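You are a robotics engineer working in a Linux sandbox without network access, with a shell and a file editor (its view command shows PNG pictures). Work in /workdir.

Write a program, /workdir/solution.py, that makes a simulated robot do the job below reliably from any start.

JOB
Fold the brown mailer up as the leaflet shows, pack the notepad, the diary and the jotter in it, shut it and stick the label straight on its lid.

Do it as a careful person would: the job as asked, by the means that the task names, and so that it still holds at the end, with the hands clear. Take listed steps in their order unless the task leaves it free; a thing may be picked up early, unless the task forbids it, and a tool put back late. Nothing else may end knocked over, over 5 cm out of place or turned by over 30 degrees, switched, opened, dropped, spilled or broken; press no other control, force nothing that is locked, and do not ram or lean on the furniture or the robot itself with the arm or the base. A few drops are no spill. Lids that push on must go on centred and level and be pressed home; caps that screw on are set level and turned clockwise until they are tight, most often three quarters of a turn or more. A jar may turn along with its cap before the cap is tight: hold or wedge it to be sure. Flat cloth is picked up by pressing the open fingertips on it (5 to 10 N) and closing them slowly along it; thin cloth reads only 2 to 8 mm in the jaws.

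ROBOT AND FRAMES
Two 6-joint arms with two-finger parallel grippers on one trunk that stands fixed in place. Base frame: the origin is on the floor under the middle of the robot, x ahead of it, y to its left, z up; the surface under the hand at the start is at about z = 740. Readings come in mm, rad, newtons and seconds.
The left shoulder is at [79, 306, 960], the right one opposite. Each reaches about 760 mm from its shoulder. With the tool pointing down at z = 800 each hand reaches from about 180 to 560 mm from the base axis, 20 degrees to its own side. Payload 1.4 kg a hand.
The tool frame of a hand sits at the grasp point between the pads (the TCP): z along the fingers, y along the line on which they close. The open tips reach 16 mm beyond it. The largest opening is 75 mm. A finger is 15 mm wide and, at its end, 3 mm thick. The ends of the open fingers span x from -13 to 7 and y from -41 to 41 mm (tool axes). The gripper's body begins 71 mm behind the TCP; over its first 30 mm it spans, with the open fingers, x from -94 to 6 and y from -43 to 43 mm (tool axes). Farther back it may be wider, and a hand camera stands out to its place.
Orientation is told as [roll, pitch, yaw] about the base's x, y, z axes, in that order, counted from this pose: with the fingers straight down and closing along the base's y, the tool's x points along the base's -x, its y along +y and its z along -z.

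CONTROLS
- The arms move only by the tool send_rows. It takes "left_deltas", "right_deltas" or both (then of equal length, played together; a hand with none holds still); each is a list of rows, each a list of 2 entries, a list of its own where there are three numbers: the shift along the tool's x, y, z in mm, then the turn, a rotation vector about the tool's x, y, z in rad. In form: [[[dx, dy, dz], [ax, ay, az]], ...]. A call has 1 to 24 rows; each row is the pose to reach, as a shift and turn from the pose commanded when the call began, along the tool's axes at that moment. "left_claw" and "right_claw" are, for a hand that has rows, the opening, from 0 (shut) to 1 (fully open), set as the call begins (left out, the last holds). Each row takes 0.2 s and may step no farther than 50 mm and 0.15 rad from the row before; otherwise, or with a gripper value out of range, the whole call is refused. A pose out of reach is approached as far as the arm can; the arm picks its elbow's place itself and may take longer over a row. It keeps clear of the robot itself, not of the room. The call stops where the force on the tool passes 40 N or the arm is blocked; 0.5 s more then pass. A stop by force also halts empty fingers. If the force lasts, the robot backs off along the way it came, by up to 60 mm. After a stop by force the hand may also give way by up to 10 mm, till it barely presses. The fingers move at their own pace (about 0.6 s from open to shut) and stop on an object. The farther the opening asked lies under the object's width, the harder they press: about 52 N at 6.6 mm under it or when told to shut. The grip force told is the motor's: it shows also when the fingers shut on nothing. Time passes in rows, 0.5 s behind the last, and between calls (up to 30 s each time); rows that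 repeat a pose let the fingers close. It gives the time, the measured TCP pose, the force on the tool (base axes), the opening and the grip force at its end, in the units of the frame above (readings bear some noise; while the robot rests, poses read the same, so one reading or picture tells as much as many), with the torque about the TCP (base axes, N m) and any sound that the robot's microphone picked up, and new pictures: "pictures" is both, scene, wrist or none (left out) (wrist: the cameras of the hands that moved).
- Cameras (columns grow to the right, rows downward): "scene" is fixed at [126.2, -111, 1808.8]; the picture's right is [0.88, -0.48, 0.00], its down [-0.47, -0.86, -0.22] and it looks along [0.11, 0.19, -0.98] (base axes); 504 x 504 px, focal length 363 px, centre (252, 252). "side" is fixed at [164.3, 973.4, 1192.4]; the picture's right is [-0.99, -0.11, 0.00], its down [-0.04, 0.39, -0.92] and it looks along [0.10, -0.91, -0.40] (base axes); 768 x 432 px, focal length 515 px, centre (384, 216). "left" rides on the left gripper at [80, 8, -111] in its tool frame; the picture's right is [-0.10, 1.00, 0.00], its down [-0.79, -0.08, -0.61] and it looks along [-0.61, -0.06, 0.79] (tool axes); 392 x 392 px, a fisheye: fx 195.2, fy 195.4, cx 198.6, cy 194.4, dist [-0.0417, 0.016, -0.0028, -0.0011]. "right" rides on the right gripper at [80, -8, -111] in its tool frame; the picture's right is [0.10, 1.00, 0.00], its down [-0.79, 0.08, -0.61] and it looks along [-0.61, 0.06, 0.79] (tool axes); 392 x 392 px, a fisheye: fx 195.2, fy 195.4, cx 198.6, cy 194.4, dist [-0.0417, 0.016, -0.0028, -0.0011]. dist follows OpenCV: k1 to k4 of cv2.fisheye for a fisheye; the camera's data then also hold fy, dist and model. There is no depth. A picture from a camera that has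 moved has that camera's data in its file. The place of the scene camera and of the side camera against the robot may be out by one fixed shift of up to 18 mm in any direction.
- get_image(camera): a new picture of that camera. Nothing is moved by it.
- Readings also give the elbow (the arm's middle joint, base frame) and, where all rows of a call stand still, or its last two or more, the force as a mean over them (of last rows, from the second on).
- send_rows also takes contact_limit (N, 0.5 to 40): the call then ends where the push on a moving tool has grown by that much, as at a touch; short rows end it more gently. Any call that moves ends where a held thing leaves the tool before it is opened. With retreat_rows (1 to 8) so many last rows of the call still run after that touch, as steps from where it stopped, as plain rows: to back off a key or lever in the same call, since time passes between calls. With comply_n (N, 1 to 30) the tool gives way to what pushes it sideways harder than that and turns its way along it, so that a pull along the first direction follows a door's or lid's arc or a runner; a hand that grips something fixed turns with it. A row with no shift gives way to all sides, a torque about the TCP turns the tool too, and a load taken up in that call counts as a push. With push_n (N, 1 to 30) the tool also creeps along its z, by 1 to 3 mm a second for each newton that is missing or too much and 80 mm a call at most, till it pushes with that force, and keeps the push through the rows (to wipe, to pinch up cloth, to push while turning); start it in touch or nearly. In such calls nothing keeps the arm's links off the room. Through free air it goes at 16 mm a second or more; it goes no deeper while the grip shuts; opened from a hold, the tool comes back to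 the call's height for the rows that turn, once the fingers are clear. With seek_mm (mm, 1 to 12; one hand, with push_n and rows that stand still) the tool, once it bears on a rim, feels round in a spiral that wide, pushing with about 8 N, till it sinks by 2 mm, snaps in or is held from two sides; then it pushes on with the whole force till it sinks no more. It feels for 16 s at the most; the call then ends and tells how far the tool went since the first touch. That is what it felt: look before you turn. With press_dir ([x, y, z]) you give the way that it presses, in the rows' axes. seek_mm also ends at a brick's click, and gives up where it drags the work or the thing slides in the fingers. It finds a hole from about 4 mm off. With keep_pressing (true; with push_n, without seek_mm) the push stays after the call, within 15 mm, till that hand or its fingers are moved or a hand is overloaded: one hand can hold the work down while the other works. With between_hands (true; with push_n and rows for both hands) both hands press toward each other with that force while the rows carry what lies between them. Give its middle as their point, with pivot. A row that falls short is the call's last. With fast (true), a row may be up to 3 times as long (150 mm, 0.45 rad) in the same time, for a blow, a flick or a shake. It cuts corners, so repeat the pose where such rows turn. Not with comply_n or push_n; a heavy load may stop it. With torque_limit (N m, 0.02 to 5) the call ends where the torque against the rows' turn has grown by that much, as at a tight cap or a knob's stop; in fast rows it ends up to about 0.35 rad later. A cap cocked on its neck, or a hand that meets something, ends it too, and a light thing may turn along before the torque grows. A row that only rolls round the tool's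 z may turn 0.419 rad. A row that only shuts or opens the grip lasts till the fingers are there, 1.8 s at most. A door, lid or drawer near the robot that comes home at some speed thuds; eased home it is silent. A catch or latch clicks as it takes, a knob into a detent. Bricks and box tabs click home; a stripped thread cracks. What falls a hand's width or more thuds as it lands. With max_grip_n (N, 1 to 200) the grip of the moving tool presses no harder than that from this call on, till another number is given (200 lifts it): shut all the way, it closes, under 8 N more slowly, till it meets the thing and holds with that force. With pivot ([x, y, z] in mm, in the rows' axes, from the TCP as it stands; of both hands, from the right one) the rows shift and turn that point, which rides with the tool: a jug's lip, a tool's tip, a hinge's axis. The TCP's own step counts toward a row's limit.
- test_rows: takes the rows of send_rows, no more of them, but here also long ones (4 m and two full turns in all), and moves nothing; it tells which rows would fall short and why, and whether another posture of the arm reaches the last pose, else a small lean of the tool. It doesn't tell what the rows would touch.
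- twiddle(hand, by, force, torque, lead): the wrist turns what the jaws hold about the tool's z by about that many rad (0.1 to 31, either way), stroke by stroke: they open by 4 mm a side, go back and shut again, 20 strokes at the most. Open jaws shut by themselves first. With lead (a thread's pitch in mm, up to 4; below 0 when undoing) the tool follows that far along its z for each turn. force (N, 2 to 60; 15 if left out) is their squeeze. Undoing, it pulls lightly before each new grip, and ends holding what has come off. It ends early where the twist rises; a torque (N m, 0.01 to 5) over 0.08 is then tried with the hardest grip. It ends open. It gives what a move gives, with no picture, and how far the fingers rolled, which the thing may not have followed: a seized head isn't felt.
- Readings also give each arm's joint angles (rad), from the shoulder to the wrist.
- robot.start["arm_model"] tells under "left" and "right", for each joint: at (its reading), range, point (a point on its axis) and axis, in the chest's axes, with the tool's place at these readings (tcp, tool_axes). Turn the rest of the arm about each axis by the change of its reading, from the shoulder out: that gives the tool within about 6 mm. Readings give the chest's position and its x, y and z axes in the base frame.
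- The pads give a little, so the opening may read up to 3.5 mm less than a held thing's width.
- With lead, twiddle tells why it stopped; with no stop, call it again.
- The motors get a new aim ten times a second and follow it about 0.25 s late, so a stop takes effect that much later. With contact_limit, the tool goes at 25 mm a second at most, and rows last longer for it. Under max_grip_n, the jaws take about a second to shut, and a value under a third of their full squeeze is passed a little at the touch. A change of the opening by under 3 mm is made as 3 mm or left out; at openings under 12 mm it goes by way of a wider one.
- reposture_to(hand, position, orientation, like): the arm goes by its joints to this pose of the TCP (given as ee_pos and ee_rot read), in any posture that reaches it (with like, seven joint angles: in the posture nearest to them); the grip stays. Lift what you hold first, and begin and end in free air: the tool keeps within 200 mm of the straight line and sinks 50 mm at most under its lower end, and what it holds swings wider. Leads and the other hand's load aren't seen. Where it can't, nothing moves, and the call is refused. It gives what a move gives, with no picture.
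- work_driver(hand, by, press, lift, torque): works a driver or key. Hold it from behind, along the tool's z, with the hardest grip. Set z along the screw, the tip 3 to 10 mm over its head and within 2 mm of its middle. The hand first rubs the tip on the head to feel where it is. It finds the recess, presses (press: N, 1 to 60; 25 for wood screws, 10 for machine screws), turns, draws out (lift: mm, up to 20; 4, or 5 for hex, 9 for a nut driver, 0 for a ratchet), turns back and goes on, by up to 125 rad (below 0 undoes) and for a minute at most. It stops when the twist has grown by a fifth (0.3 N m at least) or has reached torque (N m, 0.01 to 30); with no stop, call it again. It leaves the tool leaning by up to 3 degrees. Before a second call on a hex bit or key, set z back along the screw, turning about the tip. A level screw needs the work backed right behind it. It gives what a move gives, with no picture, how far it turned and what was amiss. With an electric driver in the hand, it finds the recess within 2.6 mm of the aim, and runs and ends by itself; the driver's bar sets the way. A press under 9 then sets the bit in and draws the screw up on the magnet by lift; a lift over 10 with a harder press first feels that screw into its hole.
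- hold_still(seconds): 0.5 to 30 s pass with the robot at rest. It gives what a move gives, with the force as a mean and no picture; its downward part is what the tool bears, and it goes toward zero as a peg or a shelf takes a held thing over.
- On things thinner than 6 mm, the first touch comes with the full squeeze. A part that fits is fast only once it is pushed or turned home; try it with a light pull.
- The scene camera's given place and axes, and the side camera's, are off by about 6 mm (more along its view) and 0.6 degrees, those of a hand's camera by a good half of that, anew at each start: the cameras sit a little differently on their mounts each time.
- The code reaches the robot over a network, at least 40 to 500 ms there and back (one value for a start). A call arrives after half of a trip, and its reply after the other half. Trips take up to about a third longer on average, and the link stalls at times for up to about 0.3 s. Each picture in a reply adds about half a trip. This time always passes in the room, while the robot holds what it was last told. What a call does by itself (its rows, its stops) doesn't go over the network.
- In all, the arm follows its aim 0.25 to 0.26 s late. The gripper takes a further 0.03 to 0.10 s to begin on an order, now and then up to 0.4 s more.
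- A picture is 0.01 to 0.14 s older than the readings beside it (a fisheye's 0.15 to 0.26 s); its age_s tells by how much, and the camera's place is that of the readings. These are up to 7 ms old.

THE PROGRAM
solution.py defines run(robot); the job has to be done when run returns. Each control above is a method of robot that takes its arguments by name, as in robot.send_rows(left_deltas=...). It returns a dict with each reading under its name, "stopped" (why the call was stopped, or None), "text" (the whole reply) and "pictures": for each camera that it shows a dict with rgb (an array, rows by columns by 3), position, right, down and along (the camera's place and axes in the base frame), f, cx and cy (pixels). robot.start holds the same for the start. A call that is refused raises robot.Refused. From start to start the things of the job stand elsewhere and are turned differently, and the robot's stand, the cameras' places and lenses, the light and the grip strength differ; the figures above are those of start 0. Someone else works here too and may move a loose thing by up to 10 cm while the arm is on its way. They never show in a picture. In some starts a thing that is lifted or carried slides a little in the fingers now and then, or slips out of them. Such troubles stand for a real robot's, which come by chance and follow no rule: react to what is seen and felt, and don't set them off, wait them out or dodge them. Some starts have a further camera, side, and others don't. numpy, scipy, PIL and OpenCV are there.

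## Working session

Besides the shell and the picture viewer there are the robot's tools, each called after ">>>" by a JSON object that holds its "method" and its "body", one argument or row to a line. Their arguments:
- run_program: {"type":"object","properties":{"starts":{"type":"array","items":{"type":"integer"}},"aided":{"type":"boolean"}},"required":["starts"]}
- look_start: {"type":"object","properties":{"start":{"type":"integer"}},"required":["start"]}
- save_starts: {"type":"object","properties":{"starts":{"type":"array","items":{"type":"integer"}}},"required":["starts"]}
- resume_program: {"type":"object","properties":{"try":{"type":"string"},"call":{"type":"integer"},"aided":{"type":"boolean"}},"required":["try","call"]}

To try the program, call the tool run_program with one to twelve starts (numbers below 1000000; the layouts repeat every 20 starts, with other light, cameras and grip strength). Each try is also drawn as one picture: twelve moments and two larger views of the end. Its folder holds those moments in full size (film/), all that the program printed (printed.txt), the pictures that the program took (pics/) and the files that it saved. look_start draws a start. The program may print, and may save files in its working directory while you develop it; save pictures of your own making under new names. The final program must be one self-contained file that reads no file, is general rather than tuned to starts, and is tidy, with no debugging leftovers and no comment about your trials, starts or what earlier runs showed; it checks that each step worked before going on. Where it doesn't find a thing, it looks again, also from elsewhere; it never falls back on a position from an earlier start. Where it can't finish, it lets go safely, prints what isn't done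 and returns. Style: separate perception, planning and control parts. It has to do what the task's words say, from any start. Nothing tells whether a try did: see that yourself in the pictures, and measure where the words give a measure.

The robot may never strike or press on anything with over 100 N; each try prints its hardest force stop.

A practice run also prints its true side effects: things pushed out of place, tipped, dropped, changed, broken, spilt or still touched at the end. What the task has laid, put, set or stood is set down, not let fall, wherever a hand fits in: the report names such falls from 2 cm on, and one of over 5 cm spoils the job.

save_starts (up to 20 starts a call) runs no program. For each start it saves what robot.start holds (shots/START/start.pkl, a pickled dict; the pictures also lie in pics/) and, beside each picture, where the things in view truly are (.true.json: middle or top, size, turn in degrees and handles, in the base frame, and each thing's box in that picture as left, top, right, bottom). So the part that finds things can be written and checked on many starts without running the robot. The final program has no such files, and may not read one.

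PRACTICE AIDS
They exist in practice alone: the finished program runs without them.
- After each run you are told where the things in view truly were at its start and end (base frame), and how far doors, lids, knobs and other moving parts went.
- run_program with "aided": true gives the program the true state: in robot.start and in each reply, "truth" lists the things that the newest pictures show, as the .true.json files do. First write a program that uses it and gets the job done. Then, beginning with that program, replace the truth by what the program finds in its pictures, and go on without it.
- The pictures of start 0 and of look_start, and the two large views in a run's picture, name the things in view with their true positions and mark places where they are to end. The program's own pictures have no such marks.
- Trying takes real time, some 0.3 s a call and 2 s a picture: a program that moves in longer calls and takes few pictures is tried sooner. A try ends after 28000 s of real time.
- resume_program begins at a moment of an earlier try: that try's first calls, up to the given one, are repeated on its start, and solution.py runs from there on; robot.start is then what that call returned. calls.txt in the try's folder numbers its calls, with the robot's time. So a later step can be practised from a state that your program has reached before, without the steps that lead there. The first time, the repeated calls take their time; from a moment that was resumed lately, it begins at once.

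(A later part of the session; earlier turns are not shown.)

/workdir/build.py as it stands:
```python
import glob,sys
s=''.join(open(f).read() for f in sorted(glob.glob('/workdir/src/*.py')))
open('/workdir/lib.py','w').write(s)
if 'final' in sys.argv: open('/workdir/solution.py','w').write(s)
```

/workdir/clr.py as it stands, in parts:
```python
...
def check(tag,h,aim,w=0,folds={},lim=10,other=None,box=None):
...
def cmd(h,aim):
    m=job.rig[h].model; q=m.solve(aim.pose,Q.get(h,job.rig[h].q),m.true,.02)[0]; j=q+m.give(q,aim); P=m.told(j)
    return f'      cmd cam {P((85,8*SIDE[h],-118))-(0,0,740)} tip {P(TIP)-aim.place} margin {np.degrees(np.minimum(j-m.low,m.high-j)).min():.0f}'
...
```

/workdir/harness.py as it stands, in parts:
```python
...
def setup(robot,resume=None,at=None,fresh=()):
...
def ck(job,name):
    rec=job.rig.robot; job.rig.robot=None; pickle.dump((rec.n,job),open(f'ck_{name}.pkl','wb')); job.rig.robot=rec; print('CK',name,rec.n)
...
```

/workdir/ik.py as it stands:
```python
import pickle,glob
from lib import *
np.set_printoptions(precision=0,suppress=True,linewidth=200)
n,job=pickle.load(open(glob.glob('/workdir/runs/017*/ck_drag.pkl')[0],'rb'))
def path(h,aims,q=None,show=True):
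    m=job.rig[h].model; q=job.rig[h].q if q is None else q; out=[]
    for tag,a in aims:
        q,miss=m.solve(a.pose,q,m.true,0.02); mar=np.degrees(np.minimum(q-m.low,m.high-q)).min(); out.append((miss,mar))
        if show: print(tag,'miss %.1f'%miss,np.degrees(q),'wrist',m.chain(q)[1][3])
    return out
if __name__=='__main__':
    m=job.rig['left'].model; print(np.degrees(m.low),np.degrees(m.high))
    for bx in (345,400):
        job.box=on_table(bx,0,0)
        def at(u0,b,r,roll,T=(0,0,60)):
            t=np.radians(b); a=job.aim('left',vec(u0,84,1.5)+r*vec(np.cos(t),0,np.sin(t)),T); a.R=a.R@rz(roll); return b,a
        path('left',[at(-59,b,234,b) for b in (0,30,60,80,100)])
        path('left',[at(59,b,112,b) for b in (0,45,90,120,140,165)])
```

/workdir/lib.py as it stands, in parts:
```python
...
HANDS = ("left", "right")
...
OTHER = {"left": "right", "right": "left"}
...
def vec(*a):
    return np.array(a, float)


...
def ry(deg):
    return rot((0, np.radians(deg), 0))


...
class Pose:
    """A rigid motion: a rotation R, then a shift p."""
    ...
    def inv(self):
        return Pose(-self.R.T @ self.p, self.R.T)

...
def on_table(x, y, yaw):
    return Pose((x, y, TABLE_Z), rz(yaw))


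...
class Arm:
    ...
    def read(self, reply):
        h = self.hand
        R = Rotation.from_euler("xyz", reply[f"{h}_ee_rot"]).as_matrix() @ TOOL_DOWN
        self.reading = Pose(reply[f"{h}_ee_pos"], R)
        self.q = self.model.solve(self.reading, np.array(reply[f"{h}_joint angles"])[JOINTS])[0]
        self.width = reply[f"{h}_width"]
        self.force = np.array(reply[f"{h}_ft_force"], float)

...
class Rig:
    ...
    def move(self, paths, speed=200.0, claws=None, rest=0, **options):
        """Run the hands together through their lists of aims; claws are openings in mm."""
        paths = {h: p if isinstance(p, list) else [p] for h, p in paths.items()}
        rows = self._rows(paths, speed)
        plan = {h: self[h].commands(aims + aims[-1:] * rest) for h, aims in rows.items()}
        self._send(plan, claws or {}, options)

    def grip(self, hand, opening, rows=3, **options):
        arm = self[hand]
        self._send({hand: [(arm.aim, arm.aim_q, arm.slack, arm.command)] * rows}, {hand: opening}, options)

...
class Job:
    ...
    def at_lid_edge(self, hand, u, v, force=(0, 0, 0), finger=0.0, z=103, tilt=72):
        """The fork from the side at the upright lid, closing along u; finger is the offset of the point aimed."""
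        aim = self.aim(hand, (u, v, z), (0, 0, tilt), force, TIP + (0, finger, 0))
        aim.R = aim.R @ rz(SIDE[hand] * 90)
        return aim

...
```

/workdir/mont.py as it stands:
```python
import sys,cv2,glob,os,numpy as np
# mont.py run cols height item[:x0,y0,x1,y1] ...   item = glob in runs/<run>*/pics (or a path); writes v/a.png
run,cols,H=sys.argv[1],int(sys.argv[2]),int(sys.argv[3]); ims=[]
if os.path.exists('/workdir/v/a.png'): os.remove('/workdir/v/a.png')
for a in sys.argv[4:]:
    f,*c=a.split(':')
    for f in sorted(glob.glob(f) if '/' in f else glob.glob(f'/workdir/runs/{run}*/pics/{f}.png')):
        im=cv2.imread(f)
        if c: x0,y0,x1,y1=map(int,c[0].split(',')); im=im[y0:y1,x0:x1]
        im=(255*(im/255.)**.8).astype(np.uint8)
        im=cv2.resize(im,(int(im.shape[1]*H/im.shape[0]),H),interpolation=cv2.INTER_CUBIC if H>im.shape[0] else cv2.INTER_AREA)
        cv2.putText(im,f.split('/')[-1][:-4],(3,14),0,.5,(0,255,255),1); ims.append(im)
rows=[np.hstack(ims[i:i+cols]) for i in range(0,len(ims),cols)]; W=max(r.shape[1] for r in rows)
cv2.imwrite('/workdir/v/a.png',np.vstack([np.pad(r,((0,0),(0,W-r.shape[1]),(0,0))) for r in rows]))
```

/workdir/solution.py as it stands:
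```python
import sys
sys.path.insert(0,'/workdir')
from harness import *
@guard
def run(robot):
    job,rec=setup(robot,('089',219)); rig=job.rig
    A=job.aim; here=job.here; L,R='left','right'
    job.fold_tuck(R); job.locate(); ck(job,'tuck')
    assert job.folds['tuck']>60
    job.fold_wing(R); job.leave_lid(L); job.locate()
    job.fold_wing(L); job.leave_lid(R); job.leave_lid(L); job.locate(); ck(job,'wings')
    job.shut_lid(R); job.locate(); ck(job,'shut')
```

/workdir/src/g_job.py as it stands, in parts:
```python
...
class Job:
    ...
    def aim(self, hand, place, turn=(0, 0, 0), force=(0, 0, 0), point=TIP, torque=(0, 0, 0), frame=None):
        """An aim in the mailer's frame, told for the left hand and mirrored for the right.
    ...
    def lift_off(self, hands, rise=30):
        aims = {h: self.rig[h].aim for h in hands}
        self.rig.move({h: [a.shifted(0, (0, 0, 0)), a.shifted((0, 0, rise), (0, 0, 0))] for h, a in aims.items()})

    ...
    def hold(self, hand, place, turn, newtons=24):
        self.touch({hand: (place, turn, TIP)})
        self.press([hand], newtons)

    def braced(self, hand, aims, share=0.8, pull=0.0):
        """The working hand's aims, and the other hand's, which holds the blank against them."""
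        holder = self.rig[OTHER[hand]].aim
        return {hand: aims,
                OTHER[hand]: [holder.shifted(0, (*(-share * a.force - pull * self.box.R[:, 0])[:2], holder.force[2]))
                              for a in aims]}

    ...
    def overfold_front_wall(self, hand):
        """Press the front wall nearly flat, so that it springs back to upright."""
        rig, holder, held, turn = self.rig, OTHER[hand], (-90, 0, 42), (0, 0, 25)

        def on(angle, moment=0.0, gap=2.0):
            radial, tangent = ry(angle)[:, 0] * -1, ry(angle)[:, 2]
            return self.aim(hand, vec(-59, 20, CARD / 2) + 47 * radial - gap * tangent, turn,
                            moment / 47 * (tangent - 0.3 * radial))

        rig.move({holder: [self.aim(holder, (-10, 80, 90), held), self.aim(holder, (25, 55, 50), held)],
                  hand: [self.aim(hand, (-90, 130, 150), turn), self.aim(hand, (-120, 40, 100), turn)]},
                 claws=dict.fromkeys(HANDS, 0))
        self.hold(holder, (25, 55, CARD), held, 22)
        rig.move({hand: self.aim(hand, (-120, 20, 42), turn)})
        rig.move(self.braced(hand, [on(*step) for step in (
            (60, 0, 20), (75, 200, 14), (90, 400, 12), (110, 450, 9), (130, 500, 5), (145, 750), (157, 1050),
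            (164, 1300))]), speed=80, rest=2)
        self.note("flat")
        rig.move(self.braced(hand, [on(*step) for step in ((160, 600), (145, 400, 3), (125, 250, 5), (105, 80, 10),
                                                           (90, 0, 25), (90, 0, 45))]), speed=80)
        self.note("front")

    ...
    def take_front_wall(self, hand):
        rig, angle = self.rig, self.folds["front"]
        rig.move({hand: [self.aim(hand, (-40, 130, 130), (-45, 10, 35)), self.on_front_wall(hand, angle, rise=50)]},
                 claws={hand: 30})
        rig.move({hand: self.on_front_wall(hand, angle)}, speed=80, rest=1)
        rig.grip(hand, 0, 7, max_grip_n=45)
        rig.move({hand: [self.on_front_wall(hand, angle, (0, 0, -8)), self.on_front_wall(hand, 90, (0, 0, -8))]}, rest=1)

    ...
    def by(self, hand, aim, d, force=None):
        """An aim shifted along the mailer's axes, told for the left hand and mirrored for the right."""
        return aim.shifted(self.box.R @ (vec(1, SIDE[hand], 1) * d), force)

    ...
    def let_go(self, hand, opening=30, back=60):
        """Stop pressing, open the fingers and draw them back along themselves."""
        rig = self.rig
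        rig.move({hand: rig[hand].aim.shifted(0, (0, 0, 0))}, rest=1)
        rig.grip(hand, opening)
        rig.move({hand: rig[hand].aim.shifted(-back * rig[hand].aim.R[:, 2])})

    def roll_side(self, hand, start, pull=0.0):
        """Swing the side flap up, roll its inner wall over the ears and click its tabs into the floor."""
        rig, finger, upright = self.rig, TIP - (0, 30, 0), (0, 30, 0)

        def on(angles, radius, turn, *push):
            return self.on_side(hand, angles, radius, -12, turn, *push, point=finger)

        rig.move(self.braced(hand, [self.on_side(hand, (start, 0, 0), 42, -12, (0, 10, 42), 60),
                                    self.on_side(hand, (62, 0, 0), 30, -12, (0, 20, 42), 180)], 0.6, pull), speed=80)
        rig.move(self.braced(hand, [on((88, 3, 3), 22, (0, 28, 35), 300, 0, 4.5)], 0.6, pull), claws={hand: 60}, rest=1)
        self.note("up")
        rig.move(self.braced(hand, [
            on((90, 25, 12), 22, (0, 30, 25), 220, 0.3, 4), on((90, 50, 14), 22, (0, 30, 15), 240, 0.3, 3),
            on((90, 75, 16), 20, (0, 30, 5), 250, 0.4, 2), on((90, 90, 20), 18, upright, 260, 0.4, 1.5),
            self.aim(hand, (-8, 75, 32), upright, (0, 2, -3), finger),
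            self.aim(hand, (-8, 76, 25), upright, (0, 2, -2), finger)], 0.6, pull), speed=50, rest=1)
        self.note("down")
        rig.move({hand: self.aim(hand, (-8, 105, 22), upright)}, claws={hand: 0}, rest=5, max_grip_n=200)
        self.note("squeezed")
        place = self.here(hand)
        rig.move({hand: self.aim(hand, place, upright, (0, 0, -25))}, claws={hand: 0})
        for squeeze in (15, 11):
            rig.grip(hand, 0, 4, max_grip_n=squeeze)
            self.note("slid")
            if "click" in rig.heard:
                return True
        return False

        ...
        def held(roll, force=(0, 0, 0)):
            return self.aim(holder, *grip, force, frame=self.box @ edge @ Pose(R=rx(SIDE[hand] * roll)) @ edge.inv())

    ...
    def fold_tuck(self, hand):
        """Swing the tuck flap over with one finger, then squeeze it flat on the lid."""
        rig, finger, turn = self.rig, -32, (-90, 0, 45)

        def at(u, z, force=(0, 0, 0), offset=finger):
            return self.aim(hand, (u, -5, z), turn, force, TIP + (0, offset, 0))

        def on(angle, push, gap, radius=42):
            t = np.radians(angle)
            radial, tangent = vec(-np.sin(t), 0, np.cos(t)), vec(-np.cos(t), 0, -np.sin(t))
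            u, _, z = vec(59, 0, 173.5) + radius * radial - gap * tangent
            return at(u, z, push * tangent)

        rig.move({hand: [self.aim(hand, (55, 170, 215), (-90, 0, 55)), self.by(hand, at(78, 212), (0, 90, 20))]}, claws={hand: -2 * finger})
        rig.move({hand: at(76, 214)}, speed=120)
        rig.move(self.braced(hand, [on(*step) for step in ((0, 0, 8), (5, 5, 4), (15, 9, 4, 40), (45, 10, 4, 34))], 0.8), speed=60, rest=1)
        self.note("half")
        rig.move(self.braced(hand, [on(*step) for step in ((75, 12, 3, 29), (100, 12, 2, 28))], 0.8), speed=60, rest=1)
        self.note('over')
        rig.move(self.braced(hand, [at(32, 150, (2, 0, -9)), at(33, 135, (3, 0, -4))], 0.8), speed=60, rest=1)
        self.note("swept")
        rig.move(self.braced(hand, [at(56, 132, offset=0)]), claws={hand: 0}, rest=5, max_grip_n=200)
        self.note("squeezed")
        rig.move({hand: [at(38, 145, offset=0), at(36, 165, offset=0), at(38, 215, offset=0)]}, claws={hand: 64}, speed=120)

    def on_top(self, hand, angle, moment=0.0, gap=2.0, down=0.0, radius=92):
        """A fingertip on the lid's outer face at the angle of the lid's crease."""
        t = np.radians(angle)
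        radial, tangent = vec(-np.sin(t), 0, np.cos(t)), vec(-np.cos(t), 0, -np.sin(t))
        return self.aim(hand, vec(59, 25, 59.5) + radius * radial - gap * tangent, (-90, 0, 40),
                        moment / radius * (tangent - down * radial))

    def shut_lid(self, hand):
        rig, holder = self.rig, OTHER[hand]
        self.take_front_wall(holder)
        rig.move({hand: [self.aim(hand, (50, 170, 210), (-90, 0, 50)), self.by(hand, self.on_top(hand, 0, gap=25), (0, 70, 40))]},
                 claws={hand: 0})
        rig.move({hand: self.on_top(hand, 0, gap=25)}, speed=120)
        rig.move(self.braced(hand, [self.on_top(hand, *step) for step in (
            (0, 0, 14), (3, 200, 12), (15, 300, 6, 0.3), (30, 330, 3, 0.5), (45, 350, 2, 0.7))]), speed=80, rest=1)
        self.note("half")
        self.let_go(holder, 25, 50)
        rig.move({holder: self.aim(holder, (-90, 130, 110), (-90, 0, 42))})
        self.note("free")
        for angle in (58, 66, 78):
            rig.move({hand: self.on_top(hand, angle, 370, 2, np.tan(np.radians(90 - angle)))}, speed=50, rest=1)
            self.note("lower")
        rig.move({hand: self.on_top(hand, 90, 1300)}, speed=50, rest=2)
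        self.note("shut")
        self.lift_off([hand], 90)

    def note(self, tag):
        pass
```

View /workdir/v/a.png

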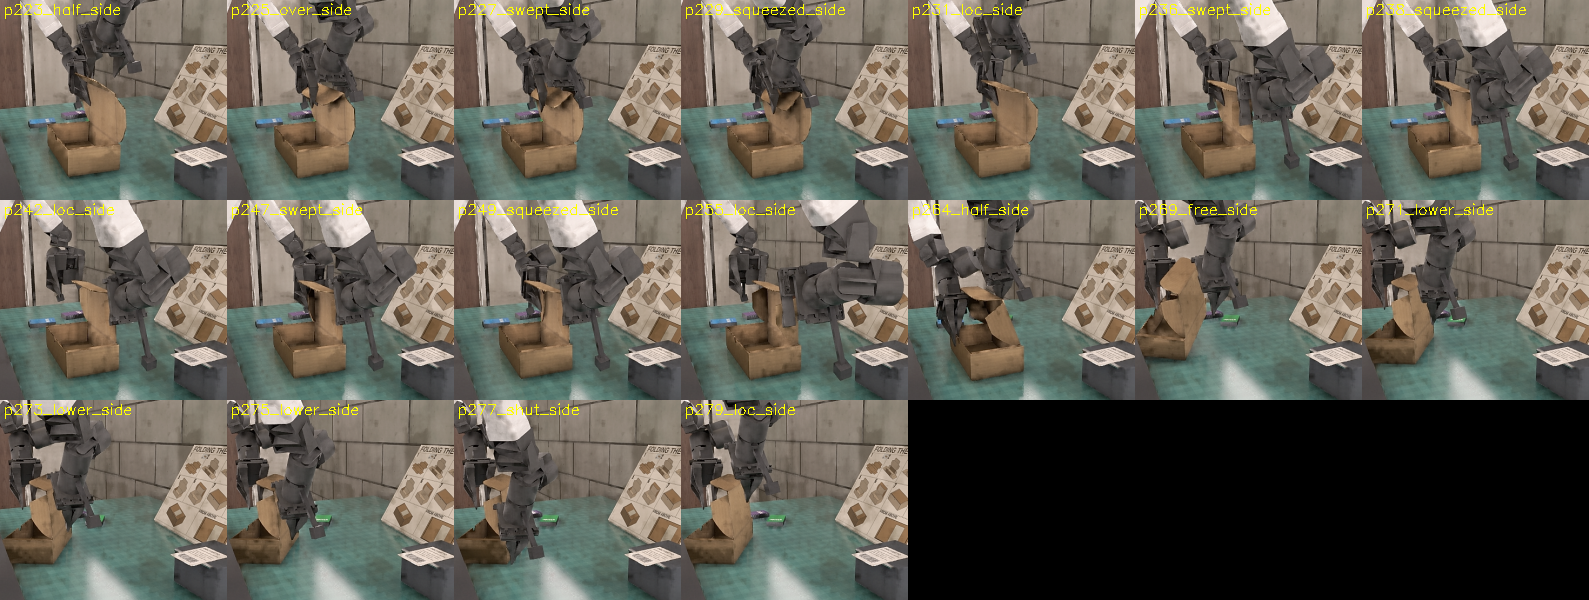

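```bash
cd /workdir; python3 - <<'E'
s=open('/workdir/src/g_job.py').read()
a=s.index('        rig.move(self.braced(hand, [on(*step) for step in ((0, 0, 8), (5, 5, 4)'); b=s.index('        self.note("squeezed")',a)
s=s[:a]+'''        rig.move(self.braced(hand, [on(*step) for step in (
            (0, 0, 8), (5, 5, 4), (15, 8, 4, 40), (45, 8, 4, 34), (75, 7.5, 3, 30), (100, 6.5, 2, 29), (125, 6.5, 2, 30))]),
                 speed=60, rest=1)
        self.note("swept")
        rig.move(self.braced(hand, [at(56, 143, (0, 0, -2), 0)]), claws={hand: 0}, rest=5, max_grip_n=200)
'''+s[b:]
s=s.replace("at(38, 145, offset=0), at(36, 165, offset=0)","at(40, 150, offset=0), at(36, 170, offset=0)")
s=s.replace("vec(59, 25, 59.5) + radius","vec(59, -45, 59.5) + radius")
s=s.replace('''        self.take_front_wall(holder)
        rig.move({hand: [self.aim(hand, (50, 170, 210)''','''        rig.move({holder: [self.aim(holder, (10, 170, 130), (0, 0, 60)), self.aim(holder, (15, 103, 90), (0, 0, 64))]},
                 claws={holder: 0})
        self.hold(holder, (15, 102, 64), (0, 0, 64), 18)
        self.note("holding")
        rig.move({hand: [self.aim(hand, (50, 170, 210)''')
s=s.replace("(0, 70, 40))]},","(0, 140, 60))]},")
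s=s.replace("(30, 330, 3, 0.5), (45, 350, 2, 0.7))","(30, 300, 3, 0.5), (52, 300, 2, 0.7))")
s=s.replace('''        self.let_go(holder, 25, 50)
        rig.move({holder: self.aim(holder, (-90, 130, 110), (-90, 0, 42))})
        self.note("free")
        for angle in (58, 66, 78):
            rig.move({hand: self.on_top(hand, angle, 370,''','''        self.let_go(holder, 0, 60)
        self.note("free")
        for angle in (58, 66, 78):
            rig.move({hand: self.on_top(hand, angle, 300,''')
open('/workdir/src/g_job.py','w').write(s)
E
python3 build.py
cat > t28.py <<'E'
from clr import *
L,R='left','right'
F={'front':89,'back':89,'tuck':103}
for h in HANDS: F.update({f'{h} front ear':90,f'{h} back ear':90,f'{h} outer':90,f'{h} top':83,f'{h} inner':97,f'{h} wing':102})
job.box=on_table(355,0,0)
for a in (0,15,30,52,70,90):
    o=check(f'hold {a}',L,job.aim(L,(15,102,64),(0,0,64)),0,dict(F,lid=a),lim=4)
    check(f'push {a}',R,job.on_top(R,a,gap=2 if a else 14),0,dict(F,lid=a),other=o,lim=4)
print(cmd(L,job.aim(L,(15,102,64),(0,0,64),(0,0,-18))))
E
python3 t28.py
```

```text
hold 0 l  J5:23 
push 0 r  J4:44 f+/lid:0 f+/tuck:0
hold 15 l  J5:23 
push 15 r  J4:50 f+/lid:-0 f+/tuck:-0 f-/lid:1 f-/tuck:3
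hold 30 l  J5:23 
push 30 r  J4:55 f+/lid:-0 f+/tuck:-0 f-/lid:2
hold 52 l  J5:23 
push 52 r  J5:60 f+/lid:1
hold 70 l  J5:23 
push 70 r  J5:61 
hold 90 l  J5:23 
push 90 r  J3:61 
      cmd cam [274. 236.  81.] tip [-15.  26. -64.] margin 38
```

>>> {"method": "resume_program", "body": {
  "try": "runs/089_start15",
  "call": 219,
  "aided": true
}}

```text
start 15: the program ran to its end; ended at 364 s after 12 calls; force stops 0; side effects: order box lid is still touched; order box flap is still touched; order box left dust is still touched; picture: runs/091_start15/film.png
truly, at the start (base frame, mm): brown mailer middle [322.0, -11.0, 741.0], turned -82.0 degrees; notepad middle [342.0, 322.0, 748.0], turned -13.0 degrees; brown mailer inside top [326.0, -10.0, 743.0], turned -82.0 degrees; diary middle [472.0, 390.0, 748.0], turned 6.0 degrees; jotter middle [472.0, 270.0, 748.0], turned -127.0 degrees; label middle [506.0, -268.0, 815.0], turned -88.0 degrees; brown mailer front wall middle [235.0, -23.0, 741.0], turned to 0.0 degrees (shut 90.0, open 0.0); brown mailer left inner wall middle [295.0, 189.0, 741.0], turned to 0.0 degrees (shut 90.0, open 0.0); brown mailer right front ear middle [254.0, -153.0, 741.0], turned to -0.0 degrees (shut 90.0, open 0.0); brown mailer right outer wall middle [341.0, -147.0, 741.0], turned to 0.0 degrees (shut 90.0, open 0.0); brown mailer left wall top middle [299.0, 157.0, 741.0], turned to 0.0 degrees (shut 90.0, open 0.0); brown mailer left back ear middle [390.0, 131.0, 741.0], turned to 0.0 degrees (shut 90.0, open 0.0); brown mailer left front ear middle [219.0, 107.0, 741.0], turned to -0.0 degrees (shut 90.0, open 0.0); brown mailer back wall middle [410.0, 1.0, 741.0], turned to -0.0 degrees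 (shut 90.0, open 0.0); brown mailer left outer wall middle [304.0, 125.0, 741.0], turned to 0.0 degrees (shut 90.0, open 0.0); brown mailer right wall top middle [345.0, -179.0, 741.0], turned to 0.0 degrees (shut 90.0, open 0.0)
truly, at the end (base frame, mm): brown mailer middle [344.0, -4.0, 742.0], turned -95.0 degrees; notepad middle [335.0, 333.0, 748.0], turned -8.0 degrees; brown mailer inside top [348.0, -4.0, 743.0], turned -95.0 degrees; diary middle [472.0, 390.0, 748.0], turned 6.0 degrees; jotter middle [513.0, 286.0, 748.0], turned -119.0 degrees; label middle [506.0, -268.0, 815.0], turned -88.0 degrees; brown mailer left lid wing middle [407.0, 110.0, 858.0], turned to 5.1 degrees (shut 90.0, open 0.0); brown mailer tuck flap middle [388.0, -7.0, 938.0], turned to 19.4 degrees (shut 90.0, open 0.0); brown mailer left wall top middle [352.0, 101.0, 800.0], turned to 81.5 degrees (shut 90.0, open 0.0); brown mailer lid middle [399.0, -8.0, 857.0], turned to 0.7 degrees (shut 90.0, open 0.0); brown mailer left inner wall middle [352.0, 97.0, 772.0], turned to 97.7 degrees (shut 90.0, open 0.0); brown mailer left outer wall middle [353.0, 105.0, 771.0], turned to 89.6 degrees (shut 90.0, open 0.0); brown mailer back wall middle [402.0, -8.0, 771.0], turned to 91.3 degrees (shut 90.0, open 0.0); brown mailer right lid wing middle [389.0, -126.0, 858.0], turned to 0.5 degrees (shut 90.0, open 0.0); brown mailer front wall middle [285.0, 1.0, 770.0], turned to 89.4 degrees (shut 90.0, open 0.0); brown mailer right wall top middle [335.0, -108.0, 800.0], turned to 83.1 degrees (shut 90.0, open 0.0)
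truly, parts that move: brown mailer front wall turns from 90 (shut) to 0 (open) degrees: 0 at the start, 0 to 89.4 on the way, 89.4 at the end; brown mailer left inner wall turns from 90 (shut) to 0 (open) degrees: 0 at the start, 0 to 97.7 on the way, 97.7 at the end; brown mailer right front ear turns from 90 (shut) to 0 (open) degrees: -0 at the start, -0 to 89.5 on the way, 89.5 at the end; brown mailer right outer wall turns from 90 (shut) to 0 (open) degrees: 0 at the start, 0 to 89.5 on the way, 89.5 at the end; brown mailer left wall top turns from 90 (shut) to 0 (open) degrees: 0 at the start, 0 to 81.5 on the way, 81.5 at the end; brown mailer left back ear turns from 90 (shut) to 0 (open) degrees: 0 at the start, 0 to 89.5 on the way, 89.5 at the end; brown mailer left front ear turns from 90 (shut) to 0 (open) degrees: -0 at the start, -0 to -0 on the way, -0 at the end; brown mailer back wall turns from 90 (shut) to 0 (open) degrees: -0 at the start, -0 to 91.3 on the way, 91.3 at the end
```

```bash
cd /workdir; ./lg 091; python3 mont.py 091 7 200 'p*_side:180,30,600,400'
```

```text
resumed at 219 off 0.2
 [222] swept l [ 60.9  77.6 112. ] e[-3.4 -0.6 -3. ] r1 F[ 1.9  3.2 12.3] w2 | r [ 69.7   5.6 163.5] e[36.4  0.6  5.6] r8 F[1.3 0.  4.8] w63
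  TRUE[223] swept [357.2   1.    0.5] ypr [-2.2 -0.1 -0.1] back=90 front=89 Lw=4 lid=2 tuck=28 | ~Lfe=90
 [224] squeezed l [ 61.4  77.9 112.2] e[-2.9 -0.3 -2.8] r2 F[-1.8  1.6 11. ] w2 | r [ 81.7   0.3 149.3] e[25.7 -4.7  6.3] r6 F[ 7.9 -0.3  1.8] w0
  TRUE[225] squeezed [356.2   1.4   0.5] ypr [-2.7 -0.1  0. ] back=91 front=89 Lw=5 lid=2 tuck=26 | ~Lbe=90
  TRUE[228] loc [343.9  -3.6   0.6] ypr [-4.7 -0.1 -0. ] back=91 front=89 Lw=5 lid=1 tuck=19 | ~Lbe=90
CK tuck 228
EXC AssertionError  [('run', 9)]
 [228] at exc l [ 62.6  81.3 112.2] e[-10.6  -6.2  -2.8] r2 F[-3.8  0.5 11.2] w2 | r [ 78.7   8.3 214.9] e[26.4 -4.4 -0.1] r6 F[ 3.4 -0.6 -2.8] w64
  TRUE[231] exc ([344.0, -4.0, 742.0], -5.0, 0) back=91 front=89 Lw=5 lid=1 tuck=19
```

View /workdir/v/a.png

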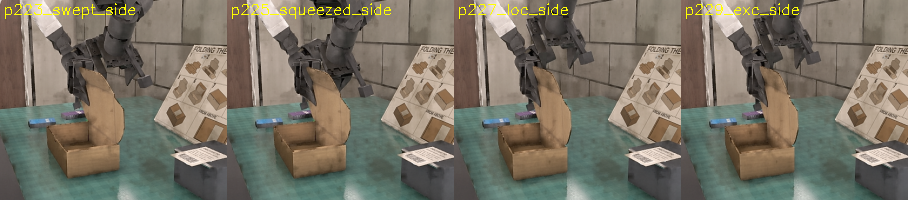

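```bash
cd /workdir; cat > t28.py <<'E'
from clr import *
L,R='left','right'
F={'front':89,'back':89}
for h in HANDS: F.update({f'{h} front ear':90,f'{h} back ear':90,f'{h} outer':90,f'{h} top':83,f'{h} inner':97})
hinge=Pose((59,0,173.5))
for bx in ((360,0,0),(360,70,0),(390,0,0)):
  job.box=on_table(*bx)
  o=check('hold',L,job.at_lid_edge(L,58,78,z=115,tilt=71),3,F,lim=-5)
  for tilt in (45,30,15):
    print(bx,tilt)
    for a in (0,30,60,80,95,110):
        fr=job.box@hinge@Pose(R=ry(-a))@hinge.inv()
        check(f'   {a}',R,job.aim(R,(59,5,192),(-90,0,tilt),frame=fr),3,dict(F,tuck=a),other=o,lim=-5)
E
python3 t28.py | tr '\n' '|' | sed 's/|(/\n(/g; s/  */ /g'
```

```text
hold l J5:18 
(360, 0, 0) 45| 0 r J4:42 | 30 r J3:55 | 60 r J3:31 | 80 r J4:10 | 95 r MISS 126 J4:1 motor/PLATE:19| 110 r MISS 359 J3:1 f+/table:-32 f-/table:-26 plate/PLATE:0 motor/PLATE:0 j5/PLATE:0 fore/PLATE:23
(360, 0, 0) 30| 0 r J4:25 | 30 r J6:64 | 60 r J3:38 | 80 r J4:19 | 95 r MISS 86 J4:1 motor/PLATE:13| 110 r MISS 361 J3:1 f+/table:-15 plate/table:-12 plate/PLATE:10 motor/PLATE:0 j5/PLATE:0 fore/PLATE:23
(360, 0, 0) 15| 0 r J4:6 | 30 r J4:51 | 60 r J3:49 | 80 r J4:31 | 95 r MISS 43 J4:1 motor/PLATE:17 fore/PLATE:21| 110 r MISS 265 J4:1 f+/table:-43 f-/table:-26 plate/table:-48 motor/PLATE:0 j5/PLATE:0 fore/PLATE:0|hold l J5:16 
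(360, 70, 0) 45| 0 r J4:44 | 30 r J3:66 | 60 r J3:43 | 80 r J4:19 | 95 r MISS 40 J4:1 | 110 r MISS 199 J4:1 plate/table:-14 motor/PLATE:11 j5/PLATE:23 fore/PLATE:0
(360, 70, 0) 30| 0 r J4:20 | 30 r J4:64 | 60 r J3:52 | 80 r J4:28 | 95 r MISS 15 J4:1 fore/PLATE:21| 110 r MISS 170 J4:1 plate/table:-17 motor/PLATE:9 j5/PLATE:19 fore/PLATE:0
(360, 70, 0) 15| 0 r MISS 25 J4:1 | 30 r J4:44 | 60 r J5:48 | 80 r J5:37 | 95 r J4:4 motor/PLATE:25 fore/PLATE:14| 110 r MISS 140 J4:1 motor/PLATE:18 j5/PLATE:25 fore/PLATE:0|hold l J5:18 
(390, 0, 0) 45| 0 r J4:37 | 30 r J6:59 | 60 r J3:36 | 80 r J4:13 | 95 r MISS 91 J4:1 | 110 r MISS 331 J4:1 f+/table:-17 f-/table:-10 f-/PLATE:21 plate/PLATE:4 motor/PLATE:0 j5/PLATE:0
(390, 0, 0) 30| 0 r J4:19 | 30 r J6:62 | 60 r J3:42 | 80 r J4:21 | 95 r MISS 63 J4:1 | 110 r MISS 299 J4:1 f+/table:-26 f-/table:-12 plate/table:-29 motor/PLATE:0 j5/PLATE:0 fore/PLATE:0
(390, 0, 0) 15| 0 r MISS 41 J4:1 | 30 r J4:50 | 60 r J3:53 | 80 r J4:31 | 95 r MISS 27 J4:1 fore/PLATE:23| 110 r MISS 217 J4:1 f+/table:-27 plate/table:-37 motor/PLATE:23 fore/PLATE:0|
```

```bash
cd /workdir; python3 - <<'E'
s=open('/workdir/src/g_job.py').read()
a=s.index('        rig.move({hand: [self.aim(hand, (55, 170, 215)'); b=s.index('        self.note("swept")',a)
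s=s[:a]+'''        def held(angle, radius=20):
            hinge = Pose((59, 0, 173.5))
            return self.aim(hand, (59, -5, 173.5 + radius), (-90, 0, 32), frame=self.box @ hinge @ Pose(R=ry(-angle)) @ hinge.inv())

        rig.move({hand: [self.aim(hand, (20, 150, 230), (-90, 10, 50)), self.aim(hand, (50, 40, 245), (-90, 5, 45))]},
                 claws={hand: 45})
        rig.move({hand: held(0)}, speed=100)
        rig.grip(hand, 0, 4, max_grip_n=200)
        rig.move({hand: [held(angle) for angle in (30, 60, 82)]}, rest=1)
        self.note("bent")
        rig.move({hand: held(45)})
        rig.grip(hand, 30, 2)
        rig.move({hand: [held(45, 70), self.by(hand, on(45, 0, 25, 34), (0, 10, 25))]}, claws={hand: -2 * finger})
        self.note("above")
        rig.move(self.braced(hand, [on(*step) for step in (
            (45, 0, 14, 34), (50, 3, 4, 34), (75, 7, 3, 32), (100, 7.5, 2, 30), (125, 7.5, 2, 30))]), speed=60, rest=1)
'''+s[b:]
open('/workdir/src/g_job.py','w').write(s)
E
python3 build.py
```

```text
(no output)
```

>>> {"method": "resume_program", "body": {
  "try": "runs/089_start15",
  "call": 219,
  "aided": true
}}

```text
start 15: the program ran to its end; ended at 434 s after 64 calls; force stops 0; side effects: none; picture: runs/092_start15/film.png
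truly, at the start (base frame, mm): brown mailer middle [322.0, -11.0, 741.0], turned -82.0 degrees; notepad middle [342.0, 322.0, 748.0], turned -13.0 degrees; brown mailer inside top [326.0, -10.0, 743.0], turned -82.0 degrees; diary middle [472.0, 390.0, 748.0], turned 6.0 degrees; jotter middle [472.0, 270.0, 748.0], turned -127.0 degrees; label middle [506.0, -268.0, 815.0], turned -88.0 degrees; brown mailer front wall middle [235.0, -23.0, 741.0], turned to 0.0 degrees (shut 90.0, open 0.0); brown mailer left inner wall middle [295.0, 189.0, 741.0], turned to 0.0 degrees (shut 90.0, open 0.0); brown mailer right front ear middle [254.0, -153.0, 741.0], turned to -0.0 degrees (shut 90.0, open 0.0); brown mailer right outer wall middle [341.0, -147.0, 741.0], turned to 0.0 degrees (shut 90.0, open 0.0); brown mailer left wall top middle [299.0, 157.0, 741.0], turned to 0.0 degrees (shut 90.0, open 0.0); brown mailer left back ear middle [390.0, 131.0, 741.0], turned to 0.0 degrees (shut 90.0, open 0.0); brown mailer left front ear middle [219.0, 107.0, 741.0], turned to -0.0 degrees (shut 90.0, open 0.0); brown mailer back wall middle [410.0, 1.0, 741.0], turned to -0.0 degrees (shut 90.0, open 0.0); brown mailer left outer wall middle [304.0, 125.0, 741.0], turned to 0.0 degrees (shut 90.0, open 0.0); brown mailer right wall top middle [345.0, -179.0, 741.0], turned to 0.0 degrees (shut 90.0, open 0.0)
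truly, at the end (base frame, mm): brown mailer middle [220.0, -31.0, 741.0], turned -90.0 degrees; notepad middle [335.0, 333.0, 748.0], turned -8.0 degrees; brown mailer inside top [224.0, -31.0, 743.0], turned -90.0 degrees; diary middle [472.0, 390.0, 748.0], turned 6.0 degrees; jotter middle [513.0, 286.0, 748.0], turned -119.0 degrees; label middle [510.0, -257.0, 815.0], turned -104.0 degrees; brown mailer lid middle [252.0, -31.0, 851.0], turned to 25.8 degrees (shut 90.0, open 0.0); brown mailer left lid wing middle [233.0, 62.0, 842.0], turned to 101.7 degrees (shut 90.0, open 0.0); brown mailer tuck flap middle [202.0, -31.0, 891.0], turned to 86.6 degrees (shut 90.0, open 0.0); brown mailer left wall top middle [220.0, 74.0, 800.0], turned to 85.7 degrees (shut 90.0, open 0.0); brown mailer back wall middle [279.0, -31.0, 771.0], turned to 91.3 degrees (shut 90.0, open 0.0); brown mailer left inner wall middle [220.0, 70.0, 771.0], turned to 93.5 degrees (shut 90.0, open 0.0); brown mailer left outer wall middle [220.0, 78.0, 771.0], turned to 89.5 degrees (shut 90.0, open 0.0); brown mailer right lid wing middle [233.0, -123.0, 842.0], turned to 103.0 degrees (shut 90.0, open 0.0); brown mailer front wall middle [161.0, -31.0, 770.0], turned to 90.1 degrees (shut 90.0, open 0.0); brown mailer right wall top middle [220.0, -136.0, 800.0], turned to 83.1 degrees (shut 90.0, open 0.0)
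truly, parts that move: brown mailer front wall turns from 90 (shut) to 0 (open) degrees: 0 at the start, 0 to 90.1 on the way, 90.1 at the end; brown mailer left inner wall turns from 90 (shut) to 0 (open) degrees: 0 at the start, 0 to 97.7 on the way, 93.5 at the end; brown mailer right front ear turns from 90 (shut) to 0 (open) degrees: -0 at the start, -0 to 89.5 on the way, 89.5 at the end; brown mailer right outer wall turns from 90 (shut) to 0 (open) degrees: 0 at the start, 0 to 89.6 on the way, 89.6 at the end; brown mailer left wall top turns from 90 (shut) to 0 (open) degrees: 0 at the start, 0 to 86.9 on the way, 85.7 at the end; brown mailer left back ear turns from 90 (shut) to 0 (open) degrees: 0 at the start, 0 to 90 on the way, 90 at the end; brown mailer left front ear turns from 90 (shut) to 0 (open) degrees: -0 at the start, -0 to -0 on the way, -0 at the end; brown mailer back wall turns from 90 (shut) to 0 (open) degrees: -0 at the start, -0 to 91.3 on the way, 91.3 at the end
```

```bash
cd /workdir; ./lg 092; python3 mont.py 092 7 200 'p*_side:180,30,600,400'
```

```text
resumed at 219 off 0.2
 [223] bent l [ 64.   78.1 112.4] e[-0.3 -0.  -2.6] r1 F[ 0.7  1.2 11.5] w2 | r [ 41.3   3.6 175.2] e[ 2.1 -1.4 -1.1] r1 F[3.7 0.6 3.7] w2
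  TRUE[224] bent [357.    0.9   1.4] ypr [-1.6  0.7 -0. ] back=90 front=89 Lw=4 lid=2 tuck=80 | ~Lbe=90
 [227] above l [ 63.4  78.3 112.4] e[-0.9  0.2 -2.6] r1 F[ 0.7 -0.7 10.6] w2 | r [ 51.5  -5.7 238.5] e[-1.1 -0.7 -1.7] r0 F[-7.7 -2.9 -2.7] w64
  TRUE[228] above [357.5   0.6   0.6] ypr [-1.3  0.  -0. ] back=90 front=89 Lw=4 lid=1 tuck=40 | ~Lfe=90
 [229] swept l [ 62.4  78.  111.7] e[-1.9 -0.2 -3.3] r0 F[ 3.8  0.6 12.6] w2 | r [ 40.2   3.6 151.4] e[ 6.9 -1.4 -6.5] r1 F[-6.5 -1.5  4.6] w64
  TRUE[230] swept [358.   -0.    0.9] ypr [-1.   0.4 -0. ] back=90 front=89 Lw=4 lid=2 tuck=133 | ~Lbe=90
 [231] squeezed l [ 63.   78.3 112.5] e[-1.3  0.1 -2.5] r0 F[-1.   0.9 10.5] w2 | r [ 56.3   5.5 144.9] e[0.3 0.5 1.9] r0 F[4.5 1.3 2.9] w12
  TRUE[232] squeezed [358.9  -0.4   0.7] ypr [-0.6 -0.  -0. ] back=90 Lw=3 lid=2 tuck=160 | ~front=89
  TRUE[235] loc [358.8  -0.4   0.5] ypr [-0.6 -0.  -0. ] back=90 front=89 Lw=3 lid=1 tuck=88 | ~Lfe=90
CK tuck 235
 [238] swept l [ 62.2  78.1 112.3] e[-2.1 -0.7 -2.7] r0 F[ 2.2  1.6 10.7] w2 | r [ 39.8 -75.  102. ] e[ 2.3  0.  -1. ] r1 F[-6.  -2.5  1.9] w64
  TRUE[239] swept [358.3  -0.4   0.6] ypr [-0.8  0.  -0.1] Lw=3 lid=1 Rw=135 | ~back=90 front=89 tuck=88
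 [240] squeezed l [ 62.5  78.4 112.4] e[-1.8 -0.4 -2.6] r0 F[-0.7  0.3 11.2] w2 | r [ 56.8 -72.5  99.2] e[ 0.8 -0.5 -3.8] r1 F[ 5.4 -0.5 -0.2] w5
  TRUE[241] squeezed [355.1   0.3   0.5] ypr [-2.1 -0.  -0.1] Lw=5 Rw=172 | ~back=90 front=89 tuck=88
  TRUE[246] loc [356.1   1.    0.5] ypr [-2.8 -0.1  0. ] back=90 Lw=9 lid=1 Rw=172 tuck=88 | ~front=90
 [249] swept l [ 41.2  75.7 102.3] e[ 3.6  0.7 -0.7] r1 F[-6.3  1.3  0.5] w64 | r [ 60.1 -71.3  97.8] e[-1.3 -0.1 -5.2] r1 F[ 2.3 -1.6  4.6] w5
  TRUE[250] swept [355.8   2.7   0.5] ypr [-3.2 -0.  -0. ] Lw=140 lid=1 Rw=172 | ~back=90 front=90 tuck=88
 [251] squeezed l [ 58.5  73.4 100. ] e[ 2.5  1.4 -3. ] r1 F[4.3 2.9 0.5] w5 | r [ 60.3 -71.6  97.4] e[-1.1 -0.4 -5.6] r1 F[1.3 0.4 4.7] w5
  TRUE[252] squeezed [353.9   2.3   0.6] ypr [-2.3 -0.  -0. ] Lw=172 Rw=172 | ~back=91 front=90 tuck=88
  TRUE[259] loc [353.7  -1.7   0.4] ypr [-0.8 -0.1  0. ] Lw=102 Rw=103 | ~back=90 front=90 tuck=88
CK wings 259
 [263] holding l [ 13.4 100.8  60.4] e[ 0.4  0.3 -4.5] r1 F[ 4.   0.7 11.7] w0 | r [  34.9 -164.2  127.1] e[ 0.3 -0.7 -2.9] r0 F[-2.   0.3  0.6] w64
  TRUE[264] holding [353.6  -2.4   0.5] ypr [-0.8 -0.1 -0. ] back=90 Lw=102 Rw=103 | ~front=90 tuck=88
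 [267] half l [ 13.2 100.6  60.3] e[ 0.2  0.2 -4.5] r1 F[ 2.6  0.6 13. ] w0 | r [ -2.4  43.6 114.9] e[ 9.8 -1.4 -2.8] r2 F[5.6 2.8 1.2] w0
  TRUE[268] half [353.7  -2.3   0.4] ypr [-0.7 -0.1  0. ] back=91 front=90 Lw=102 lid=50 Rw=103 tuck=87 | ~Lbe=90
 [271] free l [ 12.3 154.3  91.2] e[-0.7 -0.1  0.1] r0 F[-0.8 -0.9 -2.5] w0 | r [-11.1  39.1 110.3] e[ 1.2 -5.9 -7.4] r2 F[2.5 1.6 1. ] w0
  TRUE[272] free [310.1  -6.3   0.6] ypr [ 8.1 -0.1 -0. ] back=91 front=90 Lw=102 lid=28 Rw=103 tuck=87 | ~Lbe=90
 [273] lower l [ 13.7 155.   92. ] e[0.7 0.6 0.8] r0 F[-0.4 -0.2 -1.4] w0 | r [-19.4  38.2 101.9] e[-1.5 -6.8 -8. ] r2 F[1.9 1.3 0.6] w0
  TRUE[274] lower [299.3  -7.8   0.5] ypr [10.3 -0.   0. ] back=91 front=90 Lw=102 lid=29 Rw=103 tuck=87 | ~Lbe=90
 [275] lower l [ 13.9 155.   92.1] e[0.9 0.6 0.9] r0 F[-0.5  0.5 -2. ] w0 | r [-24.4  39.3  93.7] e[-0.1 -5.7 -5.1] r2 F[ 0.9 -0.7  4.5] w0
  TRUE[276] lower [293.4  -8.3   0.5] ypr [11.6 -0.1  0. ] back=91 front=90 Lw=102 lid=32 Rw=103 tuck=87 | ~Lbe=90
 [277] lower l [ 14.  155.   92.1] e[1.  0.6 0.9] r0 F[-0.2  0.2 -0.7] w0 | r [-27.2  42.   76.9] e[ 3.3 -3.  -3.6] r1 F[ 1.4 -0.3  3.9] w0
  TRUE[278] lower [283.1  -9.7   0.5] ypr [13.2 -0.2 -0.1] back=91 front=90 Lw=102 lid=35 Rw=103 tuck=87 | ~Lbe=90
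 [279] shut l [ 14.2 155.1  92.2] e[1.2 0.7 1. ] r0 F[ 0.5 -1.1 -2.3] w0 | r [-55.3   6.6  17.4] e[-22.3 -38.4 -44.1] r11 F[2.7 0.5 3.4] w0
  TRUE[280] shut [220.2 -31.7   0.5] ypr [ 0.1  0.  -0. ] back=91 front=90 Lw=102 lid=32 Rw=103 tuck=87 | ~Lbe=90
  TRUE[283] loc [220.2 -31.    0.5] ypr [ 0.  -0.1 -0. ] back=91 front=90 Lw=102 lid=26 Rw=103 tuck=87 | ~Lbe=90
CK shut 283
```

View /workdir/v/a.png

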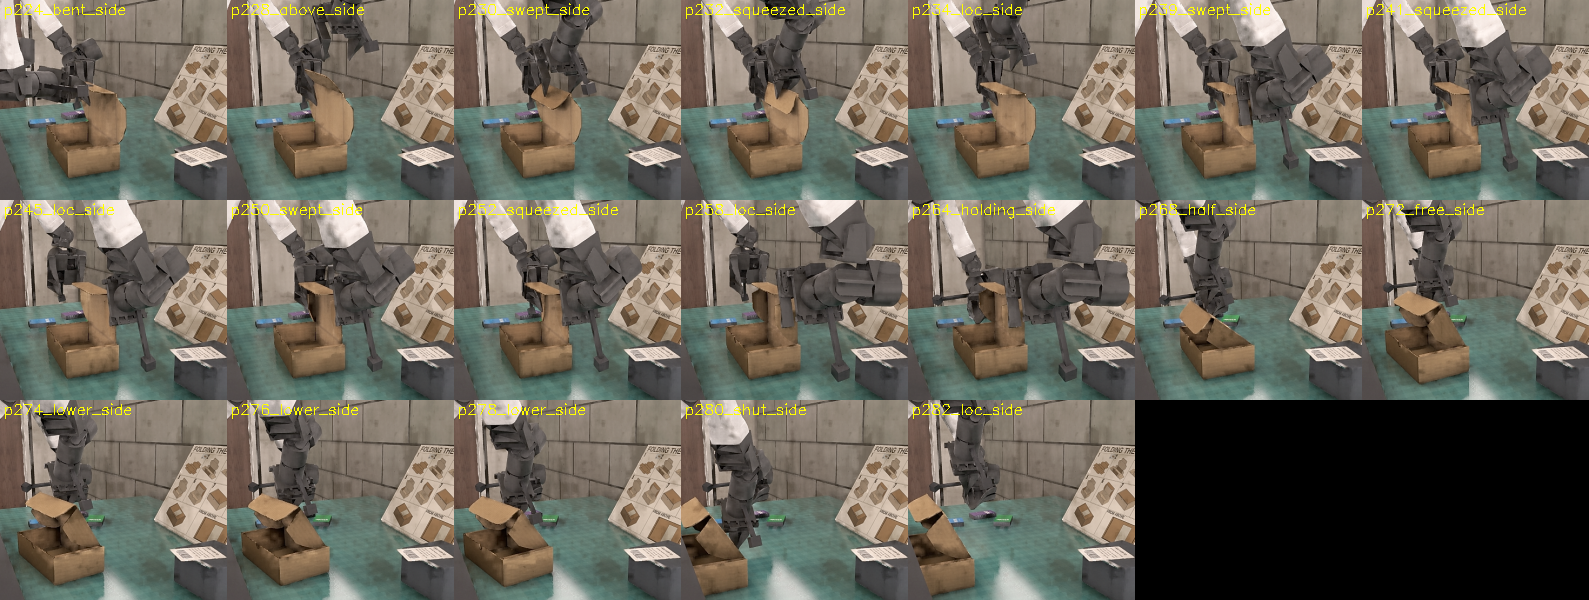

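```bash
cd /workdir; python3 - <<'E'
s=open('/workdir/src/g_job.py').read()
a=s.index('        self.note("half")\n        self.let_go(holder, 0, 60)'); b=s.index('    def note(self, tag):',a)
s=s[:a]+'''        self.note("half")
        rig.move(self.braced(hand, [self.on_top(hand, 40, 100), self.on_top(hand, 25, gap=25)]))
        self.let_go(holder, 0, 60)

    def tuck_in(self, hand):
        rig, guide, turn, front = self.rig, OTHER[hand], (-90, 0, 35), (-90, 28, 35)

        def top(z, newtons=0.0, u=0):
            return self.aim(hand, (u, 20, z), turn, (0, 0, -newtons))

        def at(u, newtons=0.0):
            return self.aim(guide, (u, 35, 72), front, (newtons, 0, 0))

        rig.move({hand: top(185), guide: [self.aim(guide, (-70, 150, 120), (-60, 20, 45)), at(-85)]}, rest=1)
        self.note("ready")
        rig.move({hand: [top(150), top(125, 2), top(106, 4), top(104, 4), top(88, 5), top(80, 6)],
                  guide: [at(-85), at(-85), at(-75), at(-47, 2), at(-47, 2), at(-50, 1)]}, speed=80, rest=1)
        self.note("in")
        rig.move({hand: [top(78, 6), top(62, 16, -10)], guide: self.by(guide, at(-85), (0, 0, 15))}, speed=60, rest=2)
        self.note("shut")
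        self.lift_off([hand], 90)

'''+s[b:]
s=s.replace("(52, 300, 2, 0.7))","(58, 300, 2, 0.7))")
open('/workdir/src/g_job.py','w').write(s)
E
python3 build.py
cat > solution.py <<'E'
import sys
sys.path.insert(0,'/workdir')
from harness import *
@guard
def run(robot):
    job,rec=setup(robot,('092',264)); rig=job.rig
    A=job.aim; here=job.here; L,R='left','right'; hand,holder=R,L; self=job
    rig.move({hand: [self.aim(hand, (50, 170, 210), (-90, 0, 50)), self.by(hand, self.on_top(hand, 0, gap=25), (0, 140, 60))]},claws={hand: 0})
    rig.move({hand: self.on_top(hand, 0, gap=25)}, speed=120)
    rig.move(self.braced(hand, [self.on_top(hand, *step) for step in ((0, 0, 14), (3, 200, 12), (15, 300, 6, 0.3), (30, 300, 3, 0.5), (58, 300, 2, 0.7))]), speed=80, rest=1)
    self.note("half")
    rig.move(self.braced(hand, [self.on_top(hand, 40, 100), self.on_top(hand, 25, gap=25)]))
    self.let_go(holder, 0, 60); job.locate(); ck(job,'set')
    job.tuck_in(R); job.locate(); ck(job,'shut'); rec.hold_still(seconds=10); job.locate()
E
```

```text
(no output)
```

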